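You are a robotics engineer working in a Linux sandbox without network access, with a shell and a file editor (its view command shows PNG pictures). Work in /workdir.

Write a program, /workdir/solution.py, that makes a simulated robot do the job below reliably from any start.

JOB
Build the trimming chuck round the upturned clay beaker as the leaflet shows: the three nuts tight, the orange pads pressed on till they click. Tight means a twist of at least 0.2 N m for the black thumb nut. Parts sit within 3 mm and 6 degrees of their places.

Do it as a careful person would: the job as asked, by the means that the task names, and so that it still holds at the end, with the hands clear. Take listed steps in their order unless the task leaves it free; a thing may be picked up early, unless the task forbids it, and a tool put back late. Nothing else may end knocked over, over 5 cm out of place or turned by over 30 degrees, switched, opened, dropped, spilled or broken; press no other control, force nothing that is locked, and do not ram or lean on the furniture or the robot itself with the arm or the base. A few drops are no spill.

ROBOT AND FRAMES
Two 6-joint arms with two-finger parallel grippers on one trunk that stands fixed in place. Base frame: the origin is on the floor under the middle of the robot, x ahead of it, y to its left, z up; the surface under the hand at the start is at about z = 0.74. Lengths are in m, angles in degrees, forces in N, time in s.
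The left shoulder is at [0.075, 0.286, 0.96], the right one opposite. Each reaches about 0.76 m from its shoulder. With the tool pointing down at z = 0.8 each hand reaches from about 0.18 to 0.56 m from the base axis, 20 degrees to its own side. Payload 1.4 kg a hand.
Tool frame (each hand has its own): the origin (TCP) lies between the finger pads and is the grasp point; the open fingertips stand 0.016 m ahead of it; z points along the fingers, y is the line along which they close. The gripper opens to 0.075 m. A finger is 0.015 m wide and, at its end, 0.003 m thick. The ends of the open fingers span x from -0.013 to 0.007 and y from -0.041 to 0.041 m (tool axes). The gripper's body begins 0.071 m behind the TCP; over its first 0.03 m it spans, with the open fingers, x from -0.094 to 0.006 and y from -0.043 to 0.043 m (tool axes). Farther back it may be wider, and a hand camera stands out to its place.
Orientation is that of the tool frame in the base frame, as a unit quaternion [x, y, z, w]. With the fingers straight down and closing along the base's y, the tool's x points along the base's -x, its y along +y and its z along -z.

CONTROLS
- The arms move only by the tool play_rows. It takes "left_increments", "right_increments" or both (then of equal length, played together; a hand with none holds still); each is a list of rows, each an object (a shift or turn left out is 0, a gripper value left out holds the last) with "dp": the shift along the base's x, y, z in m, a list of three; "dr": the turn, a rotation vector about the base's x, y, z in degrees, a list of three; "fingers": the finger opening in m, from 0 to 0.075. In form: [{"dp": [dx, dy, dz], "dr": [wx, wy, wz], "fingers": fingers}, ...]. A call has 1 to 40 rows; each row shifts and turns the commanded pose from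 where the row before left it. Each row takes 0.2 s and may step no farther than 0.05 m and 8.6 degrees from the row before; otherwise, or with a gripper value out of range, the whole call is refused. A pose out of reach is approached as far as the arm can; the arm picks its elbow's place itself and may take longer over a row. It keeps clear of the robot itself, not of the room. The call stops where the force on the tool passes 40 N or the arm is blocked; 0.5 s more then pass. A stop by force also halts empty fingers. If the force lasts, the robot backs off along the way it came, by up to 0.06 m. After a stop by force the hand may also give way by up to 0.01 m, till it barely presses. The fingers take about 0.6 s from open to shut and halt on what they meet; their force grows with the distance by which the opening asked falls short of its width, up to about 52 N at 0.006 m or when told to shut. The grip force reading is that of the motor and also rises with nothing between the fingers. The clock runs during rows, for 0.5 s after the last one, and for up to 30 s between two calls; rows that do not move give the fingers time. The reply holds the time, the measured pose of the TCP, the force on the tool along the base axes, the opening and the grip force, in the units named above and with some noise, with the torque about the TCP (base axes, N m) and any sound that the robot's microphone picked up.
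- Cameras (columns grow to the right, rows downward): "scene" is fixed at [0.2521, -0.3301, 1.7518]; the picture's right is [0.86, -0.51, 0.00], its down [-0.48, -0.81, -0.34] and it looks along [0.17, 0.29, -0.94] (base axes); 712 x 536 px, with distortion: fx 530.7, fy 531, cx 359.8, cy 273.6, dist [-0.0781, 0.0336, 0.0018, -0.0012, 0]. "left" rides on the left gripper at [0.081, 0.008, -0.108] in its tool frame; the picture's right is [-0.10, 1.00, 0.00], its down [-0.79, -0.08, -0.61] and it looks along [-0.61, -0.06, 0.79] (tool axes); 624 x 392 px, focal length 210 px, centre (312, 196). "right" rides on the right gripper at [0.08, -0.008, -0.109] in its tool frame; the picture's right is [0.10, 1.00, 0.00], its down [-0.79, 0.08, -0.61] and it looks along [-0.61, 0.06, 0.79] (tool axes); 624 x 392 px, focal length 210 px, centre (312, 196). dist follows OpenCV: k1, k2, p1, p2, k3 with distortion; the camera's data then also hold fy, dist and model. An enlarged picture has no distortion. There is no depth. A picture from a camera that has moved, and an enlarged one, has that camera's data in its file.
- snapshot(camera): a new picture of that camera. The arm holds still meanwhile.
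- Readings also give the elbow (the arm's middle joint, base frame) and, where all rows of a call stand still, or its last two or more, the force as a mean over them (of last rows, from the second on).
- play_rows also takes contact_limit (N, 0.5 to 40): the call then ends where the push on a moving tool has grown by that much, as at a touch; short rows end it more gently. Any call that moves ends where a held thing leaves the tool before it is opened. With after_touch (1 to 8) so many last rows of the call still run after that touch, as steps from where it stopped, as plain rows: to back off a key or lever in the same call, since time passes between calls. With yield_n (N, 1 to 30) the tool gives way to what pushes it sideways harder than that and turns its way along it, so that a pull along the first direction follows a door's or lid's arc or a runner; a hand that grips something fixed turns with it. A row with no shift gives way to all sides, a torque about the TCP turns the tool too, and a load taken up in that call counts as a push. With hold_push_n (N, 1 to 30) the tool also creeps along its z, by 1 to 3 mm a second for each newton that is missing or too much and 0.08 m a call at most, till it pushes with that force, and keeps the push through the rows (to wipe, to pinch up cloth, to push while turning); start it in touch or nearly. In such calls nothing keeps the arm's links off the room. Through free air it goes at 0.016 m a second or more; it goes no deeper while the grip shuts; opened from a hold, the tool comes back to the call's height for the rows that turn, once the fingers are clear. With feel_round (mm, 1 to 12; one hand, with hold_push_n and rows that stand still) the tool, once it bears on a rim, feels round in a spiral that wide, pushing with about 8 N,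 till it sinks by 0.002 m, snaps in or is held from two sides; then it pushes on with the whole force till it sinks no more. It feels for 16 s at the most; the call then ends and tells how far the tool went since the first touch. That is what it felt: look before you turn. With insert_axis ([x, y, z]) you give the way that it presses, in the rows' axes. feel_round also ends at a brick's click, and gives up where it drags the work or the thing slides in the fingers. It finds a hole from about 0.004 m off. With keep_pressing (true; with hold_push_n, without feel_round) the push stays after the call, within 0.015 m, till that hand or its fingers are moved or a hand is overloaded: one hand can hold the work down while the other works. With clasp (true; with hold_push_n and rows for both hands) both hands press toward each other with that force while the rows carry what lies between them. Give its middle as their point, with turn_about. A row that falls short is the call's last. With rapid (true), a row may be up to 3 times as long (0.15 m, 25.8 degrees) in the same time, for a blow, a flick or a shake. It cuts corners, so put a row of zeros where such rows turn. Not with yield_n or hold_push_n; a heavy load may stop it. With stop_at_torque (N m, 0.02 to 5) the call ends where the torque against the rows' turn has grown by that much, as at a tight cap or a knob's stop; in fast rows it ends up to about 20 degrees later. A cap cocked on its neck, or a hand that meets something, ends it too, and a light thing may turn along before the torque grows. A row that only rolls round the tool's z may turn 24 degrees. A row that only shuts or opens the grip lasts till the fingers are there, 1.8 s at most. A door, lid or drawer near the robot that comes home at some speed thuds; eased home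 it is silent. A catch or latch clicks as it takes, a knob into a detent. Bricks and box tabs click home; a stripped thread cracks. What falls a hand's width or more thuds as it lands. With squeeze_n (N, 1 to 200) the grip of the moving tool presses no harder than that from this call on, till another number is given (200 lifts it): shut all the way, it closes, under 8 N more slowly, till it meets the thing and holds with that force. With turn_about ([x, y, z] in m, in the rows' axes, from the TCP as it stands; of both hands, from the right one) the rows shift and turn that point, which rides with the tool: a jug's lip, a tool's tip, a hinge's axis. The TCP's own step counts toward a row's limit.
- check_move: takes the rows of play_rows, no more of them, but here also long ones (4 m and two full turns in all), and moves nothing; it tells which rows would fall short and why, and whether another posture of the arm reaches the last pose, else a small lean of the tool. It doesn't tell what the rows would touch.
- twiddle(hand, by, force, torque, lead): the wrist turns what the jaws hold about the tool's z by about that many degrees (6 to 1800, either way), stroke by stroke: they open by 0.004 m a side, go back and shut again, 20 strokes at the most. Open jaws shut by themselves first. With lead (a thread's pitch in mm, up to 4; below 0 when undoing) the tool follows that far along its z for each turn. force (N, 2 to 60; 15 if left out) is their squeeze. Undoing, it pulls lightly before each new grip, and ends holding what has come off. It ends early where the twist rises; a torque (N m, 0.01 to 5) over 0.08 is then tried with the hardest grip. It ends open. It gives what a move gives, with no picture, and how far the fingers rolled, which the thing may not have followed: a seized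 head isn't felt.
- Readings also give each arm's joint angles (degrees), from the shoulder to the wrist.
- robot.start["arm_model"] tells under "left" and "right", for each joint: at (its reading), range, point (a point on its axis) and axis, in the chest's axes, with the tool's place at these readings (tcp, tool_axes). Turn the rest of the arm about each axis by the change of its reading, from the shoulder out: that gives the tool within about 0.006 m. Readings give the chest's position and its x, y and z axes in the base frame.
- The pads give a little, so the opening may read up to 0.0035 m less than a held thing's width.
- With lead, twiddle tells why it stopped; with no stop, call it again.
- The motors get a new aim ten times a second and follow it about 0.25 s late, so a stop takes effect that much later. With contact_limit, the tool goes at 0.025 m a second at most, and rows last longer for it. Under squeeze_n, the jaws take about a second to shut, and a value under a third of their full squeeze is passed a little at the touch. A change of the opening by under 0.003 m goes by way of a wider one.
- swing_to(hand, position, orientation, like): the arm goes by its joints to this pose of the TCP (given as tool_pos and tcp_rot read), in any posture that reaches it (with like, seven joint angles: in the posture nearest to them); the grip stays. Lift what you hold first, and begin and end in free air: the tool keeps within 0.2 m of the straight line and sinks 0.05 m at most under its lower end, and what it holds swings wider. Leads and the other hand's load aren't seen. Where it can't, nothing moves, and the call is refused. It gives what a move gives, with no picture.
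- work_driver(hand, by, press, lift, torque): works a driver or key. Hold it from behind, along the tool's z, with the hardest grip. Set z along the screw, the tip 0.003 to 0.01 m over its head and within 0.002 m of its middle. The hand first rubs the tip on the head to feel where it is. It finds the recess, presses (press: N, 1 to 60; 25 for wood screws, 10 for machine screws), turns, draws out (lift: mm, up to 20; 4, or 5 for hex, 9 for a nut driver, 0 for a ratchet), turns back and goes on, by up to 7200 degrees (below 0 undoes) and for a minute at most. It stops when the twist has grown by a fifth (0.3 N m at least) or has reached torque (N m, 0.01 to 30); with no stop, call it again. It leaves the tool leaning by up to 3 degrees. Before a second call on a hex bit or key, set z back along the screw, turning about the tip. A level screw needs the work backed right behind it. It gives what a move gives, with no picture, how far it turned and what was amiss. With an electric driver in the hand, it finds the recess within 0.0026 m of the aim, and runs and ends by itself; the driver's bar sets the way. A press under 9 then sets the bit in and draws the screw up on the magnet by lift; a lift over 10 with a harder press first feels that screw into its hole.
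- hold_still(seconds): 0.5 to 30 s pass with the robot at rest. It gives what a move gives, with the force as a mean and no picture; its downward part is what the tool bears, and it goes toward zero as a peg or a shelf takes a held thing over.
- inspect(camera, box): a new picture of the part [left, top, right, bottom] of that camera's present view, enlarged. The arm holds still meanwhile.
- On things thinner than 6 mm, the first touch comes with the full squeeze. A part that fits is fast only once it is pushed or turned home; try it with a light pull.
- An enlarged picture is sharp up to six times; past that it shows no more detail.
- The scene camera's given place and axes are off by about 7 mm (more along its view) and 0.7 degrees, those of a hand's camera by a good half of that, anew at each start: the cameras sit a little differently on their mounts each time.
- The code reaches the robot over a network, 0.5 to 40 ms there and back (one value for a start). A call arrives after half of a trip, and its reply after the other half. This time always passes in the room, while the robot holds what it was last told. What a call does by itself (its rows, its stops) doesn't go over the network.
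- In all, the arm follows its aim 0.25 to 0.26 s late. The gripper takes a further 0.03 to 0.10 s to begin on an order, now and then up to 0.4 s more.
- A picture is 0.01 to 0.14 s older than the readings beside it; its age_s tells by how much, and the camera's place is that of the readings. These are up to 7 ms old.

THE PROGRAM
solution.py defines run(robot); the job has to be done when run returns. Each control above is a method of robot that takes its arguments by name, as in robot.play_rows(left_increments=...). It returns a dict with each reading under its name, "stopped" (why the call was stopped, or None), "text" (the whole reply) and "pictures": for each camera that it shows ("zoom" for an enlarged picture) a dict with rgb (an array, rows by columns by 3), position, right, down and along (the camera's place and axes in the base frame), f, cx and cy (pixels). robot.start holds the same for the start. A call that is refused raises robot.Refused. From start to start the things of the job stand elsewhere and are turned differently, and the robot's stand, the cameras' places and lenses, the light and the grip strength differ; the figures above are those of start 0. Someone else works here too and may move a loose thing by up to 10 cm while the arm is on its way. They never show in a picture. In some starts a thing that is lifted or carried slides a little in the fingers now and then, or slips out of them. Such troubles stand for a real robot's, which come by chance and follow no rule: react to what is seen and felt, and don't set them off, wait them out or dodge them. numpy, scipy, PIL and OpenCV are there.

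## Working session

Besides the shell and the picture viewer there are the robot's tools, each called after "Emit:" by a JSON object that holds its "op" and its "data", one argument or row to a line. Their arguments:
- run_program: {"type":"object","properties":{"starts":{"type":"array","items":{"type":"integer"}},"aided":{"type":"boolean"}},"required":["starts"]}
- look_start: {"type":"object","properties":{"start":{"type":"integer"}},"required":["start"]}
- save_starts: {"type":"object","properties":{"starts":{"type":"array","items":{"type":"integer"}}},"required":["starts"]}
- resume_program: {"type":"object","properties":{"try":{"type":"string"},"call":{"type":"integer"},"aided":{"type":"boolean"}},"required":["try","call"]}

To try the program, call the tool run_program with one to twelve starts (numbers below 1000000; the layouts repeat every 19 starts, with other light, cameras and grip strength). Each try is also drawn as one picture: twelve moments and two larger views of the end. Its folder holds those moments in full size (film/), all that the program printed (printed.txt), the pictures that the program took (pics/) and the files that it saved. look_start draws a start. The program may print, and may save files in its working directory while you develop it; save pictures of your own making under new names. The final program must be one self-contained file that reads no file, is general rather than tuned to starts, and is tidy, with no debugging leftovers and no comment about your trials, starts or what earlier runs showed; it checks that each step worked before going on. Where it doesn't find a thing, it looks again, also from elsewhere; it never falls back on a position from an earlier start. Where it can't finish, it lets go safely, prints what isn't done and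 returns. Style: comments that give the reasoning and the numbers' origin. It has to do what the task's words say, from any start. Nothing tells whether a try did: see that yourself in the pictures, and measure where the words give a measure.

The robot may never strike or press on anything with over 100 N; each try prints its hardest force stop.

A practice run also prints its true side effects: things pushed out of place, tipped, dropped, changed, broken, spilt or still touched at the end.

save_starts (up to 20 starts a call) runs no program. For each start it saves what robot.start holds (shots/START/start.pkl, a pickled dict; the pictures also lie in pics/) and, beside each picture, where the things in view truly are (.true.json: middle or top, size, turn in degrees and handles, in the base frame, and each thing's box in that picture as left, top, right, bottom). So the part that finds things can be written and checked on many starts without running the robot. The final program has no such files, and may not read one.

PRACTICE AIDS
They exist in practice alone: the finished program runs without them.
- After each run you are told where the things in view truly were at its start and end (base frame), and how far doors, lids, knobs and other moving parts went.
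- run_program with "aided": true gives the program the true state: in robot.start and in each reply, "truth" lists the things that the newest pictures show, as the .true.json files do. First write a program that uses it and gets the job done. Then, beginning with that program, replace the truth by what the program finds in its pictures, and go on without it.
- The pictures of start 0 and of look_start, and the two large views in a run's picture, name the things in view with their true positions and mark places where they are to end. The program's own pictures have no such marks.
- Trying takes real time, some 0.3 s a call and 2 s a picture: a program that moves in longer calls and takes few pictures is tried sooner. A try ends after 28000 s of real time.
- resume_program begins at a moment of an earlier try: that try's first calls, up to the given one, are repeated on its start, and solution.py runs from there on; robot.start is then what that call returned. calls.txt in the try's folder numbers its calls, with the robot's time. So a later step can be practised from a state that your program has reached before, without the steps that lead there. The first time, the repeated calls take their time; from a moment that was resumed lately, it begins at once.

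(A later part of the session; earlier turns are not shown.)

```bash
cd /workdir && cat src/65_survey.py
```

```text
# ---------------------------------------------------------------- surveying the table

# What the kit holds, large things first, so that each is struck from the view before smaller
# ones are sought.
KIT = {"plate": 1, "rack": 1, "rod": 3, "beaker": 1, "cone": 1, "slider": 3, "pad": 3,
       "spinner": 1, "nut": 3, "pin": 1}

# Colours as logarithms of their ratio to the table's, which cancels light and colour cast:
# ranges of brightness, of red over green and of green over blue. Steel has no colour of its own.
ANY, GREY = (-9, 9), (-0.16, 0.16)
TINTS = {
    "table": ((-0.8, 0.17), GREY, GREY), "plate": ((0.1, 9), GREY, GREY),
    "cone": ((0.1, 9), GREY, GREY), "nut": ((-9, -0.27), (-0.25, 0.25), (-0.3, 0.3)),
    "slider": (ANY, (-9, -0.15), (-9, -0.1)), "pad": (ANY, (0.45, 9), (0.1, 9)),
    "beaker": ((-9, 0), (0.35, 9), (0.2, 9)), "spinner": (ANY, (0.03, 0.5), (0.3, 9)),
    "rack": (ANY, (0.15, 0.75), (0.3, 9)), "steel": (ANY, (-0.3, 0.3), (-0.3, 0.3)),
}
# The turns worth trying, in degrees: up to the thing's symmetry, in steps its fit can bridge.
YAWS = {"plate": range(0, 120, 3), "rack": range(0, 180, 4), "slider": range(0, 360, 12)}
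SURE = 0.65         # a fit this good is taken without looking further
TALLEST = 0.2       # things that are not of the kit are taken to be no higher than this


def box_mean(grid, width):
    cells = 2 * round(width / Relief.CELL / 2) + 1
    return cv2.blur(grid.astype(np.float32), (cells, cells))


class Overview:
    """All that one camera (a hand's, or else the scene's) sees of the table."""

    def __init__(self, eyes, arm=None):
        self.eyes, self.arm = eyes, arm
        self.name = arm.side if arm else "scene"
        self.size = np.array(eyes.lenses[self.name]["rgb"].shape[1::-1])
        # Doubled, a pixel is about a millimetre of table for either kind of camera.
        self.picture = eyes.enlarge(self.name, [0, 0, *self.size], scale=2)
        self.places = Relief.places()
        self.reachable = np.min([a.bearing(self.places)[1] for a in eyes.arms], 0) < 0.85
        self.reachable &= Relief.bare(eyes.arms) < TABLE + MM
        self.struck = np.zeros(self.picture.size[::-1], bool)
        self.measure_tints()
        for thing in eyes.things:
            self.strike(thing)

    def sample(self, image, heights):
        """The image as it falls on the map's cells at those heights; zero outside the view."""
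        points = np.dstack([self.places, np.broadcast_to(heights, Relief.CELLS)])
        pixels = self.picture.project(self.eyes.camera(self.arm), points)[0]
        return cv2.remap(image.astype(np.float32), pixels.astype(np.float32), None, cv2.INTER_NEAREST)

    def measure_tints(self):
        """Most of what the arms can reach is table; its colour is followed across the picture."""
        logs = np.log(cv2.GaussianBlur(self.picture.rgb, (0, 0), 1).astype(np.float32) + 8)
        self.tints = logs @ np.array([[1 / 3, 1, 0], [1 / 3, -1, 1], [1 / 3, 0, -1]], np.float32)
        x, y = np.moveaxis(self.places, -1, 0)
        middle = self.sample(self.tints, TABLE)[(x > 0.2) & (x < 0.65) & (np.abs(y) < 0.5)]
        self.tints -= np.median(middle[middle[:, 0] > np.log(9)], axis=0)
        plain = (np.abs(self.tints) < [0.2, 0.1, 0.1]).all(-1, keepdims=True)
        sums = np.dstack([self.tints * plain, plain]).astype(np.float32)
        sums = cv2.blur(cv2.blur(sums, (201, 201)), (201, 201))
        self.tints -= sums[..., :3] / (sums[..., 3:] + 0.1)

    def coloured(self, kind):
        low, high = np.array(TINTS[kind], np.float32).T
        return cv2.inRange(self.tints, low, high) > 0

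    def edgy(self):
        """Where nine enlarged pictures show sharp edges: all that gives thin steel away."""
        edgy = np.zeros_like(self.struck)
        for corner in itertools.product((0, 0.3, 0.6), repeat=2):
            tile = self.eyes.enlarge(self.name, [*self.size * corner, *self.size * np.add(corner, 0.4)])
            scale = self.picture.f / tile.f
            warp = np.c_[scale * np.eye(2), self.picture.centre - scale * tile.centre]
            edges = np.pad(norm(tile.grain)[8:-8, 8:-8], 8)
            edgy |= cv2.warpAffine(edges, warp, self.picture.size) > 0.6
        return edgy

    def silhouette(self, kind, pose, margin=0.0):
        """The pixels that a part would cover, and those within a margin of it."""
        covered = np.zeros_like(self.struck, np.uint8)
        for solid in SHAPES[kind].solids:
            pixels, depth = self.picture.project(self.eyes.camera(self.arm), carry(pose, solid.points))
            if depth.min() > 0.05:
                hull = cv2.convexHull(pixels.round().astype(np.int32))
                cv2.fillConvexPoly(covered, hull, 1)
                cv2.polylines(covered, [hull], True, 1, int(2 * margin * self.picture.f / depth.min()) + 1)
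        return covered > 0

    def strike(self, thing):
        """Mark the pixels that a known thing accounts for."""
        self.struck |= self.silhouette(thing.kind, thing.pose, 4 * MM)

    def likeness(self, kind, pose):
        """How well a pose suits the colours: the kind's own within it, the table's around it."""
        if kind != "plate" and pose[2, 3] > TABLE + 4 * MM:     # it is seen against its support
            return 1.0
        within, rim, beyond = (self.silhouette(kind, pose, margin * MM) for margin in (0, 4, 9))
        own = (self.coloured(kind if kind in TINTS else "steel") & ~self.struck)[within]
        plain = (self.coloured("table") | self.struck)[beyond & ~rim]
        if not own.size or not plain.size:
            return 0.0
        return min(own.mean() / 0.75, 1) * min(plain.mean() / 0.9, 1) ** 2

    def spots(self, kind, height, size):
        """Places (at that height) of patches of a kind's colour and size on the open table."""
        def around(grid):
            near, far = span + 16 * MM, span + 50 * MM
            return (box_mean(grid, far) * far ** 2 - box_mean(grid, near) * near ** 2) / (far ** 2 - near ** 2)

        span = size.max()
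        own = self.sample((self.coloured(kind) if kind in TINTS else self.edgy) & ~self.struck, height)
        plain = around(self.sample(self.coloured("table") | self.struck, height))
        patch = (box_mean(box_mean(own, span), span / 2) - around(own)) * span / size.min()
        peaks = (patch > 0.2) & (patch == ndimage.maximum_filter(patch, int(span / Relief.CELL) + 3))
        score = np.where(peaks & (plain > 0.35) & self.reachable, patch * plain ** 2, 0)
        spots = []
        while score.max() > 0 and len(spots) < 2 * KIT[kind] + 8:
            place = self.places.reshape(-1, 2)[score.argmax()]
            spots.append(np.r_[place, height])
            score[norm(self.places - place) < span / 2] = 0
        return spots

    def examine(self, kind, poses, slack):
        """Try poses of a part, each up to slack off, on a close-up; the best and how well it fits."""
        shape = SHAPES[kind]
        middle = carry(poses[0], shape.middle)
        picture = self.eyes.shoot(self.arm, middle, shape.reach + slack)
        camera = Unknown(self.eyes.camera(self.arm))
        blockers = [(t.shape.solids, t.pose, 0.3 * MM) for t in self.eyes.things
                    if norm(t.middle - middle) < t.shape.reach + shape.reach + 0.03]
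        pixel, depth = picture.project(camera.pose, middle)
        trials = []
        for pose in poses:
            trial = Sighting(picture, camera, shape, Unknown(pose), lambda: blockers)
            shift, score = best_shift(trial, int(slack * picture.f / depth))
            pose = shifted(pose, picture.ground(camera.pose, pixel + shift, middle[2]) - middle)
            trial.thing = Unknown(pose, STANDING)
            trials.append((score, trial))
        fits = []
        for _, trial in sorted(trials, key=lambda pair: -pair[0])[:3]:
            if trial.count >= 8:
                adjust([trial], (4, 2, 1))
                pose, edges = trial.thing.pose, trial.share * min(best_shift(trial, 1)[1] / 0.5, 1)
                fits.append((edges * self.likeness(kind, pose), pose))
        return max(fits, key=lambda fit: fit[0], default=(0, None))

    def trials(self, kind, hints):
        """Close-up fits of a kind at each place where one may stand, the likeliest first."""
        shape = SHAPES[kind]
        size = shape.bounds[1] - shape.bounds[0]
        slack = 12 * MM + 0.1 * size[:2].max()
        for pose in hints:
            yield self.examine(kind, [pose], slack)
        if kind == "rod":
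            for rack in [thing for thing in self.eyes.things if thing.kind == "rack"]:
                yield from [self.examine(kind, [rack.pose @ hole], 4 * MM) for hole in RACK_HOLES]
            return
        level = PLATE_FACE if kind == "plate" else TABLE
        for spot in self.spots(kind, level + shape.middle[2], size[:2]):
            poses = [upright(*spot[:2], level, yaw * DEG) @ frame(-shape.middle * [1, 1, 0])
                     for yaw in YAWS.get(kind, [0])]
            quality, pose = self.examine(kind, poses, slack)
            if quality > FOUND and norm(carry(pose, shape.middle) - spot) > slack / 2:
                quality, pose = self.examine(kind, [pose], slack)   # it may lie farther off still
            yield quality, pose

    def find(self, kind, least, hints=()):
        """Add to the known things what is missing of a kind and fits at least that well."""
        known = [thing for thing in self.eyes.things if thing.kind == kind]
        missing, fits = KIT[kind] - len(known), []
        for quality, pose in self.trials(kind, hints) if missing else ():
            if quality > least and all(apart(pose, thing.pose) > 12 * MM for thing in known):
                fits = [fit for fit in fits if apart(pose, fit[1]) > 12 * MM or fit[0] > quality]
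                if all(apart(pose, fit[1]) > 12 * MM for fit in fits):
                    fits.append((quality, pose))
            if kind != "rod" and sum(quality > SURE for quality, _ in fits) == missing:
                break
        self.log = sorted([(round(q, 2), p[:2, 3].round(3)) for q, p in fits if p is not None], key=lambda f: -f[0])  # DEV
        for _, pose in sorted(fits, key=lambda fit: -fit[0])[:missing]:
            self.eyes.things.append(Thing(kind, pose, STANDING))
            self.strike(self.eyes.things[-1])

    def clutter(self):
        """How high unknown things can be in each cell, going by where the table shows.

        A thing that stands in a cell hides the table behind every point of its height.
        """
        # A black thing's lit top is no darker than a shadow, but lies close to its dark parts.
        known = ndimage.binary_dilation(self.struck, iterations=6)
        black = ndimage.binary_opening((self.tints[..., 0] < -0.9) & ~known, iterations=3)
        dim = ndimage.binary_dilation(black, iterations=25) & (self.tints[..., 0] < -0.25)
        covered = (dim | ~self.coloured("table")) & ~known
        covered = cv2.morphologyEx(covered.astype(np.uint8), cv2.MORPH_OPEN, np.ones((5, 5)))
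        # Small grey islands are drawings on a leaflet rather than table.
        _, patches, stats, _ = cv2.connectedComponentsWithStats(1 - covered)
        free = (covered == 0) & (stats[patches, cv2.CC_STAT_AREA] > 150 ** 2)
        possible = np.ones(Relief.CELLS, bool)
        heights = np.full(Relief.CELLS, TABLE, np.float32)
        for height in np.arange(0, TALLEST, 10 * MM) + TABLE:
            possible &= self.sample(free, height) == 0
            heights[possible] = height + 10 * MM
        return heights
```

```bash
cd /workdir && cat src/70_moves.py
```

```text
# ---------------------------------------------------------------- handling

REGRIP = 1.5    # what setting a part down on the way counts as, against awkwardness
SHALLOW = 0.15  # and what each millimetre of a shallower grip does

RAKE_GAP = 6 * MM   # room between a rake and the part as it comes down

# One carry: the azimuths at which the part is taken and placed, and the pose it goes to.
Move = collections.namedtuple("Move", "cost thing arm pitch taken placed depth goal")


class Hands:
    """Both arms and the cameras at work on the things of one table."""

    def __init__(self, robot):
        self.robot = robot
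        self.arms = [Arm(robot, "left"), Arm(robot, "right")]
        self.things = []
        self.eyes = Eyes(robot, self.arms, self.things)
        self.ground = np.full(Relief.CELLS, TABLE + TALLEST, np.float32)
        self.plate = self.bench = None
        self.ghosts = []    # parts as they will stand in the finished chuck

    def other(self, arm):
        return self.arms[1 - self.arms.index(arm)]

    def loose(self, kind):
        return [thing for thing in self.things if thing.kind == kind and not thing.fitted]

    def relief(self, *without, extra=()):
        absent = [*without, *(arm.held for arm in self.arms)]
        return Relief(self.ground, [*extra, *(thing for thing in self.things if thing not in absent)])

    def look(self, wanted, centre, radius, *arms):
        """Fit things to close-ups by these arms' cameras (None: the scene's).

        Tells whether the first thing was found and none of the others is plainly missing.
        """
        shares = self.eyes.study([self.eyes.shoot(arm, centre, radius) for arm in arms], wanted)
        return shares[wanted[0]] is not None and all(s is None or s >= FOUND for s in shares.values())

    def find_again(self, thing, margin, *arms):
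        """Look at one part, held or not, where it is believed to be."""
        holder = next((arm for arm in self.arms if arm.held is thing), None)
        middle = carry(holder.pose @ holder.grip if holder else thing.pose, thing.shape.middle)
        if not self.look([thing], middle, thing.shape.reach + margin, *arms):
            raise Trouble(f"the {thing.kind} is not where it should be")

    # ------------------------------------------------------------ getting about

    def aloft(self, arm, bearing=None, pitch=10 * DEG):
        """A pose high and near the arm's base; without a bearing, well to its own side."""
        if bearing is None:
            bearing = 85 * DEG if arm.side == "left" else -85 * DEG
        place = arm.linkage.base + [0.26 * np.cos(bearing), 0.26 * np.sin(bearing), 1.0]
        return frame(place, tool_axes(bearing, pitch))

    def make_room(self, arm, way):
        """Send the other arm aside if it stands in this one's way."""
        other = self.other(arm)
        if berth(arm, way, other).min() < min(0.03, berth(arm, [arm.pose], other)[0] - MM):
            self.travel(other, self.aloft(other, 40 * DEG if other.side == "left" else -40 * DEG))

    def travel(self, arm, goal, opening=None):
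        """Go to a pose by a clear way."""
        relief = self.relief()
        width = arm.opening if opening is None else max(opening, arm.opening)
        way = route(arm, arm.pose, goal, relief, width)
        if way is None:
            middle = self.aloft(arm, arm.bearing(arm.pose[:3, 3])[0])
            legs = [route(arm, *ends, relief, width) for ends in ((arm.pose, middle), (middle, goal))]
            if None in legs:
                raise Trouble(f"the {arm.side} arm finds no clear way")
            way = legs[0] + legs[1]
        self.make_room(arm, way)
        arm.follow(way, opening)

    def take_post(self, worker, centre, lowest):
        """Bring the idle hand's camera to where it sees the work across the worker's own view.

        Returns the idle arm, or None (the scene camera) if it has no such place.
        """
        arm = self.other(worker)
        own_view = unit((centre - self.eyes.camera(worker)[:3, 3]) * [1, 1, 0])
        poses = [arm.pose]
        for way, rise, distance, aside in itertools.product(
                np.arange(0, 360, 12) * DEG, np.array([22, 35, 50]) * DEG, (0.23, 0.3, 0.4, 0.5),
                np.array([-30, 0, 30]) * DEG):
            eye = centre + distance * rot(UP * way) @ [-np.cos(rise), 0, np.sin(rise)]
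            # 22 degrees off the tool's axis the view passes well beyond the fingertips.
            axes = tool_axes(way + aside, 68 * DEG - rise)
            poses.append(frame(eye - axes @ arm.mount[:3, 3], axes))
        relief, poses = self.relief(), np.array(poses)
        for allowed in (lambda: arm.linkage.room(poses) > 25 * MM,
                        lambda: berth(arm, poses, worker, [lowest]) > 0.05,
                        lambda: relief.clearance(outline(arm, poses, WIDE_OPEN) - 0.02 * UP) > 0.02):
            poses = poses[allowed()]
            if not len(poses):
                return None
        cameras = poses @ arm.mount
        sight = centre - cameras[:, :3, 3]
        moves = norm(poses[:, :3, 3] - arm.pose[:3, 3])
        costs = (1.5 * (unit(sight * [1, 1, 0]) @ own_view) ** 2 + norm(sight) / 0.3
                 + 0.4 * (moves > MM) + 0.3 * moves + 6 * (1 - (unit(sight) * cameras[:, :3, 2]).sum(1)))
        blockers = [(worker.solids(), worker.pose, 3 * MM)]
        blockers += [(t.shape.solids, t.pose, -0.3 * MM) for t in self.things
                     if t is not worker.held and norm(t.place - centre) < 0.25]
        points = centre + corners((-0.012, 0, 0.012), (-0.012, 0, 0.012), (0, 0.006))

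        def cost_with_view(i):
            own = [(arm.solids(WIDE_OPEN)[:9], poses[i], 3 * MM)]
            return costs[i] + 4 * hidden(points, cameras[i, :3, 3], blockers + own).mean()

        for i in sorted(np.argsort(costs)[:60], key=cost_with_view)[:6]:
            if moves[i] < MM:
                return arm
            way = route(arm, arm.pose, poses[i], relief, WIDE_OPEN)
            if way and berth(arm, way, worker).min() > min(0.02, berth(arm, [arm.pose], worker)[0] - MM):
                arm.follow(way, WIDE_OPEN)
                return arm
        return None

    # ------------------------------------------------------------ taking stock

    def face(self, arm, aside):
        """Hold a hand aloft, looking that far to its own side of the plate (None: out of the way)."""
        if aside is None:
            return self.travel(arm, self.aloft(arm), WIDE_OPEN)
        ahead = np.clip(arm.bearing(self.plate.place)[0], -1, 1) if self.plate else 0.0
        bearing = ahead + (aside if arm.side == "left" else -aside)
        self.travel(arm, self.aloft(arm, bearing, 30 * DEG), WIDE_OPEN)

    def anchor(self):
        """Find the plate; as first seen it fixes the frame that cameras and arms are fitted into."""
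        for aside, least in ((None, 0.55), (0.0, 0.55), (40 * DEG, FOUND), (None, FOUND)):
            for arm in self.arms:
                self.face(arm, aside)
            Overview(self.eyes).find("plate", least)
            if self.things:
                self.plate = self.things[0]
                self.plate.spread, self.plate.fitted = None, True
                self.look([self.plate], self.plate.place, 0.13, None)
                return
        raise Trouble("the plate is nowhere to be seen")

    def survey(self):
        """Find every loose part afresh, and how high other things may stand.

        The scene camera looks with the arms aside and with them ahead, as each hides some of
        the table. The hands' cameras add views from the side. Doubtful fits are taken last.
        """
        for arm in self.arms:
            self.face(arm, None)
        hints = [thing for thing in self.things if not thing.fitted] + self.ghosts
        self.things[:] = [thing for thing in self.things if thing.fitted]
        self.ground = np.full_like(self.ground, TABLE + TALLEST)
        hulls = []

        def take_in(arm, least):
            view = Overview(self.eyes, arm)
            for kind in KIT:
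                view.find(kind, least, [thing.pose for thing in hints if thing.kind == kind])
            hulls.append(view.clutter())

        take_in(None, SURE)
        for arm in self.arms:
            self.face(arm, 0.0)
        take_in(None, SURE)
        registered = [arm for arm in self.arms if self.register(arm)]
        for arm in registered:
            take_in(arm, SURE)
            self.face(arm, 40 * DEG)
            take_in(arm, SURE)
        for least, aside in itertools.product((0.55, FOUND), (20 * DEG, -20 * DEG, None)):
            for arm in self.arms:
                if len(self.things) < sum(KIT.values()):
                    self.face(arm, aside)
                    take_in(arm if arm in registered and aside else None, least)
        self.ground = np.maximum(np.min(hulls, 0), Relief.bare(self.arms))
        if self.bench is None:  # between the parts as they were laid out there is surely table
            self.bench = ConvexHull([thing.place[:2] for thing in self.things], qhull_options="QJ")

    def check_table(self):
        """Notice if a loose part has been moved, before an arm can run into it."""
        for thing in self.things:
            if not thing.fitted and thing.kind != "rod":
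                picture = self.eyes.shoot(None, thing.middle, thing.shape.reach + 10 * MM)
                share = self.eyes.study([picture], [thing], learn=False)[thing]
                if share is not None and share < GONE and thing.watched:
                    raise Trouble(f"the {thing.kind} has been moved")
                thing.watched |= (share or 0) > SURE

    def register(self, arm):
        """Tie an arm to the plate; its camera is first tied to its fingers."""
        for rise in (0, 20 * MM, 40 * MM):
            if rise:
                arm.glide(raised(arm.pose, 20 * MM))
            arm.calibrated = arm.calibrated or self.eyes.calibrate(arm)
            if arm.calibrated and self.look([self.plate], self.plate.place, 0.14, arm, None):
                return True
        return False

    # ------------------------------------------------------------ picking up and setting down

    def costs(self, kind, place, relief, **options):
        """The awkwardness of holding a part at a place, by arm, pitch and azimuth."""
        return np.array([grip_costs(arm, kind, place, relief, **options) for arm in self.arms])

    def costs_at(self, kind, goal, relief, onward=(), **options):
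        """The same for letting go of it at a goal, and at that goal's shifts onward."""
        lean = goal[:3, :3] @ rot(-UP * heading(goal))
        return np.max([self.costs(kind, goal[:3, 3] + shift, relief, spare=RELEASE, lean=lean, **options)
                       for shift in (0, *onward)], 0)

    def spare_spots(self, thing, relief, count=8):
        """Empty places on the table, the handiest for the two arms first."""
        height = relief.layers[0].reshape(relief.CELLS)
        room = ndimage.distance_transform_edt(height < TABLE + MM)[::5, ::5] * relief.CELL
        places = relief.places()[::5, ::5]
        radius = np.abs(np.array(thing.shape.bounds)[:, :2]).max()
        distances = np.array([arm.bearing(places)[1] for arm in self.arms])
        costs = (np.abs(distances - 0.38).max(0) + 0.3 * norm(places - self.plate.place[:2])
                 - np.minimum(room, radius + 0.05))
        costs[(room < radius + 0.022) | (distances.min(0) > 0.55) | ~self.on_table(places)] = np.inf
        spots = []
        while len(spots) < count and np.isfinite(costs.min()):
            spots.append(np.r_[places.reshape(-1, 2)[costs.argmin()], TABLE])
            costs[norm(places - spots[-1][:2]) < 0.05] = np.inf
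        return spots

    def on_table(self, places):
        sides = self.bench.equations
        return (places[..., :2] @ sides[:, :2].T + sides[:, 2]).max(-1) < 0.04

    def plan(self, thing, goal, rise, onward=()):
        """The next move toward a goal that is entered from that far above.

        Where no one grip suits both ends, the part goes by way of a spare spot, where
        it can change hands and pitch and be turned.
        """
        kind, relief = thing.kind, self.relief(thing)
        turn = round(wrap(heading(goal) - heading(thing.pose)) / TURN_STEP) % len(AZIMUTHS)
        moves = []
        for depth in [PLAIN, *SHALLOW_GRIPS.get(kind, ())]:
            here = self.costs(kind, thing.place, relief, depth=depth)
            there = self.costs_at(kind, goal, relief, onward, rise=rise, depth=depth) + SHALLOW * sum(depth)
            direct = Carry(kind, here, there)
            moves.append(Move(direct.costs[turn], thing, *direct.choice(turn, self.arms), depth, goal))
            if kind == "rod" or moves[-1].cost <= here.min() + there.min() + REGRIP:
                continue    # a rod will not stand on the table
            for place in self.spare_spots(thing, relief):
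                spot = self.costs(kind, place, relief, slack=3 * MM, depth=depth)
                first, rest = Carry(kind, here, spot), Carry(kind, spot, there).costs
                rest = np.minimum(rest, chained(Carry(kind, spot, spot).costs, rest)[0] + REGRIP)
                total, share = (table[turn] for table in chained(first.costs, rest))
                pose = upright(*place, heading(thing.pose) + AZIMUTHS[share])
                moves.append(Move(total + REGRIP, thing, *first.choice(share, self.arms), depth, pose))
        return min(moves, key=lambda move: move.cost)

    def straddle(self, arm, thing, azimuth, pitch, depth=PLAIN, spare=7 * MM):
        """Bring the open fingers down on both sides of a part, looking at each stage."""
        clear = thing.shape.height - (GRIPS[thing.kind][1] + depth[0]) * MM

        def grip(height=0.0):
            return raised(grip_pose(thing.kind, thing.pose, azimuth, pitch, depth), height)

        self.travel(arm, pulled_in(arm, [grip(clear + 25 * MM)])[0], open_for(thing.kind, spare))
        self.make_room(arm, [grip()])
        self.find_again(thing, 25 * MM, arm)
        arm.glide(grip(clear + 4 * MM))
        self.find_again(thing, 5 * MM, arm)
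        arm.glide(grip())
        self.find_again(thing, 5 * MM, arm)
        if norm(gap(grip(), arm.pose)[:3]) > 1.2 * MM:
            arm.glide(grip())

    def grasp(self, move):
        arm, thing = move.arm, move.thing
        print("plan", thing.kind, round(move.cost, 2), arm.side, round(move.pitch / DEG), round(wrap(move.taken) / DEG), round(wrap(move.placed) / DEG), move.depth, thing.place, move.goal[:3, 3])  # DEV
        width, tips, squeeze = GRIPS[thing.kind]
        self.straddle(arm, thing, move.taken, move.pitch, move.depth)
        arm.set_fingers(0.0, squeeze_n=squeeze)
        if abs(arm.opening - width * MM) > 4.5 * MM:
            raise Trouble(f"the fingers missed the {thing.kind}")
        arm.taken_from, arm.heard, thing.watched = thing.pose, "", False
        arm.held, arm.grip, arm.grip_spread = thing, inverse(arm.pose) @ thing.pose, FRESH_GRIP
        arm.grip[1, 3] -= carry(arm.grip, [0, 0, (tips + 4) * MM])[1]     # the jaws centre it

    def pick(self, move):
        self.grasp(move)
        move.arm.glide(pulled_in(move.arm, [raised(move.arm.pose, 25 * MM)], 4 * MM)[0])
        self.check_hold(move.arm)

    def check_hold(self, arm, *watchers):
        """See how the part sits in the fingers now, as it may have slid."""
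        thing = arm.held
        if arm.opening < (GRIPS[thing.kind][0] - 5) * MM:
            raise Trouble(f"the {thing.kind} has slipped out")
        arm.grip_spread = FRESH_GRIP
        self.find_again(thing, 12 * MM, arm, *watchers)

    def holding(self, arm, pose, azimuth, height=0.0):
        """The tool pose that puts the held part over pose; a round one may face any way."""
        if arm.held.kind != "slider":
            pose = pose @ upright(0, 0, 0, azimuth - azimuth_of(pose @ inverse(arm.grip)))
        return raised(pose @ inverse(arm.grip), height)

    def lower(self, arm, pose, azimuth, end, leg=6 * MM, give=3 * MM):
        """Bring the held part down to a height over pose, or until it bears.

        The arm is a spring of some 2 N/mm, so how far it stays behind its command tells the
        push better than the force reading does. Returns the height that the part got to.
        """
        def reached():
            return (arm.pose @ arm.grip)[2, 3] - pose[2, 3]

        height = reached() - max(arm.lag[2], 0)
        while height > end + 1e-6 and arm.lag[2] < give:
            heights = np.linspace(height, max(height - leg, end), 4)[1:]
            height = heights[-1]
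            if not arm.reach_for([self.holding(arm, pose, azimuth, h) for h in heights]):
                raise Trouble(f"the {arm.side} arm was stopped with the {arm.held.kind}")
        return reached()

    def let_go(self, arm):
        """Take the push off, open the fingers a little and draw them up clear of the part."""
        thing = arm.held
        arm.play([nudged(arm.reading, np.r_[0, 0, -MM, 0, 0, 0])] * 2)
        thing.pose, thing.spread = arm.pose @ arm.grip, doubt(2, 2)
        arm.held = None
        arm.set_fingers(open_for(thing.kind, RELEASE), squeeze_n=200)
        self.rise_from(arm, thing)

    def rise_from(self, arm, thing):
        clear = thing.shape.height - GRIPS[thing.kind][1] * MM + 12 * MM
        arm.glide(pulled_in(arm, [raised(arm.pose, clear)], 3 * MM)[0])

    def set_down(self, arm, pose, azimuth):
        """Stand the held part on the table or in the rack."""
        thing = arm.held
        self.travel(arm, self.holding(arm, pose, azimuth, 30 * MM))
        self.check_hold(arm)
        arm.glide(self.holding(arm, pose, azimuth, 6 * MM))
        self.lower(arm, pose, azimuth, -12 * MM, leg=3 * MM, give=2.5 * MM)
        self.let_go(arm)
        thing.pose, thing.spread = upright(*thing.place[:2], pose[2, 3], heading(thing.pose)), STANDING
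        self.find_again(thing, 10 * MM, arm)

    def fetch(self, things, goal, rise, onward=()):
        """Get one of the parts in hand, held so that it can go to the goal; the last move."""
        for _ in range(5):
            move = min((self.plan(thing, goal, rise, onward) for thing in things), key=lambda move: move.cost)
            things = [move.thing]
            if np.isfinite(move.cost):
                self.pick(move)
                if move.goal is goal:
                    return move
                self.set_down(move.arm, move.goal, move.placed)
            elif self.takeable(move.thing):
                break
            else:
                self.free_up(move.thing)
        raise Trouble(f"no hand can bring the {things[0].kind} to its place")

    def put_aside(self, arm):
        """Stand the held part on a spare spot, or a rod in an empty hole of the rack."""
        thing, relief = arm.held, self.relief()
        if thing.kind == "rod":
            holes = [rack.pose @ hole for rack in self.loose("rack") for hole in RACK_HOLES]
            rods = [rod for rod in self.loose("rod") if rod is not thing]
            goals = [hole for hole in holes if all(apart(hole, rod.pose) > 0.02 for rod in rods)]
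            goals = sorted(goals, key=lambda hole: apart(hole, arm.taken_from))[:1]
        else:
            goals = [upright(*place) for place in self.spare_spots(thing, relief)]
        options = [goal @ upright(0, 0, 0, azimuth) for goal in goals for azimuth in AZIMUTHS]
        tools = np.array(options).reshape(-1, 4, 4) @ inverse(arm.grip)
        costs = awkwardness(arm, tools, relief, [open_for(thing.kind)], slack=3 * MM)
        if not np.isfinite(costs).any():
            raise Trouble(f"there is no place to put the {thing.kind}")
        self.set_down(arm, options[costs.argmin()], azimuth_of(tools[costs.argmin()]))

    # ------------------------------------------------------------ parts that no hand can take

    def takeable(self, thing, *without, extra=()):
        relief = self.relief(thing, *without, extra=extra)
        return np.isfinite(self.costs(thing.kind, thing.place, relief, slack=MM).min())

    def carry_off(self, thing):
        """Carry a part to a spare spot that the finished chuck leaves open; whether that can be done."""
        here = self.costs(thing.kind, thing.place, self.relief(thing))
        later, moves = self.relief(thing, extra=self.ghosts), []
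        for place in self.spare_spots(thing, later) if np.isfinite(here.min()) else ():
            way = Carry(thing.kind, here, self.costs(thing.kind, place, later, slack=3 * MM))
            turn = way.costs.argmin()
            pose = upright(*place, heading(thing.pose) + AZIMUTHS[turn])
            moves.append(Move(way.costs[turn], thing, *way.choice(turn, self.arms), PLAIN, pose))
        move = min(moves, key=lambda move: move.cost, default=None)
        if move is None or not np.isfinite(move.cost):
            return False
        self.pick(move)
        self.set_down(move.arm, move.goal, move.placed)
        return True

    def free_up(self, thing, later=()):
        """See to it that a part can be taken, even once the later things stand in the chuck."""
        for _ in range(4):
            if self.takeable(thing, extra=later):
                return
            neighbours = [other for other in self.things if other.kind not in ("rack", "rod")
                          and not other.fitted and 0 < apart(other.pose, thing.pose) < 0.2]
            if not (self.carry_off(thing) or self.rake(thing, later) or any(
                    self.takeable(thing, other) and self.carry_off(other) for other in neighbours)):
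                break
        raise Trouble(f"no hand can take the {thing.kind}")

    def rake_ways(self, thing, later):
        """Clear ways to push a part, as (awkwardness of taking it afterwards, angle, shifts)."""
        relief, ahead = self.relief(thing), self.relief(thing, extra=later)
        body = carry(thing.pose, part_skin(thing.kind, 5 * MM)) + MM * UP
        for angle, length in itertools.product(AZIMUTHS[::2], (0.03, 0.055, 0.08)):
            shifts = np.outer(np.linspace(-RAKE_GAP, length, 8), rot(UP * angle)[:, 0])
            end = thing.place + shifts[-1]
            if self.on_table(end) and relief.clearance(body + shifts[1:, None]).min() > 7 * MM:
                # Where one push is not enough, it should at least bring the part nearer.
                then = min(self.costs(thing.kind, end, ahead, slack=4 * MM).min(),
                           100 * min(arm.bearing(end)[1] for arm in self.arms))
                yield then + 40 * length, angle, shifts

    def rake(self, thing, later):
        """Draw a part toward where it can be taken; whether there is a way to.

        A slider held on its side is a hook that reaches 5 cm beyond the fingers, and the hand
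        is then rolled so that its camera no longer keeps it from leaning.
        """
        rakes = [other for other in self.loose("slider") if other is not thing and self.takeable(other)]
        relief, best = self.relief(thing), (np.inf,)
        for then, angle, shifts in sorted(self.rake_ways(thing, later), key=lambda way: way[0]) if rakes else ():
            for slope in np.arange(15, 166, 15) * DEG if then + 6 < best[0] else ():
                pose = rake_pose(thing, angle, slope)
                if relief.clearance(carry(pose, part_skin("slider", 5 * MM)) + shifts[:, None]).min() > 5 * MM:
                    hold = self.costs_at("slider", shifted(pose, shifts[0]), relief, [shifts[-1] - shifts[0]],
                                         rise=40 * MM, slack=4 * MM)
                    cost = then + hold[:, PITCHES < 46 * DEG].min()     # as it can be taken off the table
                    if cost < best[0]:
                        best = cost, angle, slope, shifts
        if best[0] == np.inf:
            return False
        cost, angle, slope, shifts = best
        print("push", thing.kind, thing.place, round(cost, 1), round(angle / DEG), round(slope / DEG), shifts[-1] / MM)  # DEV
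        start = shifted(rake_pose(thing, angle, slope), shifts[0])
        arm = self.fetch(rakes, start, 40 * MM, [shifts[-1] - shifts[0]]).arm

        def beside(shift, height=0.0):
            pose = self.holding(arm, shifted(rake_pose(thing, angle, slope), shift), None, height)
            return pulled_in(arm, [pose], 2 * MM)[0]

        self.travel(arm, beside(shifts[0], 40 * MM))
        self.check_hold(arm)
        for height in (15 * MM, 0.0):
            self.find_again(thing, 40 * MM, arm)
            arm.glide(beside(shifts[0], height))
        self.find_again(thing, 40 * MM, arm)
        arm.glide(beside(shifts[-1]), 4 * MM)
        print("   pushed", np.round(arm.lag[:3] / MM, 1), arm.force)  # DEV
        for height in (0.0, 40 * MM):
            arm.glide(beside(shifts[-1] + shifts[0], height))
        thing.pose, thing.spread = shifted(thing.pose, shifts[-1]), doubt((8, 8, 0.2), (0.1, 0.1, 15))
        thing.watched = False
        self.find_again(thing, 35 * MM, arm)
        self.put_aside(arm)
        return True
```

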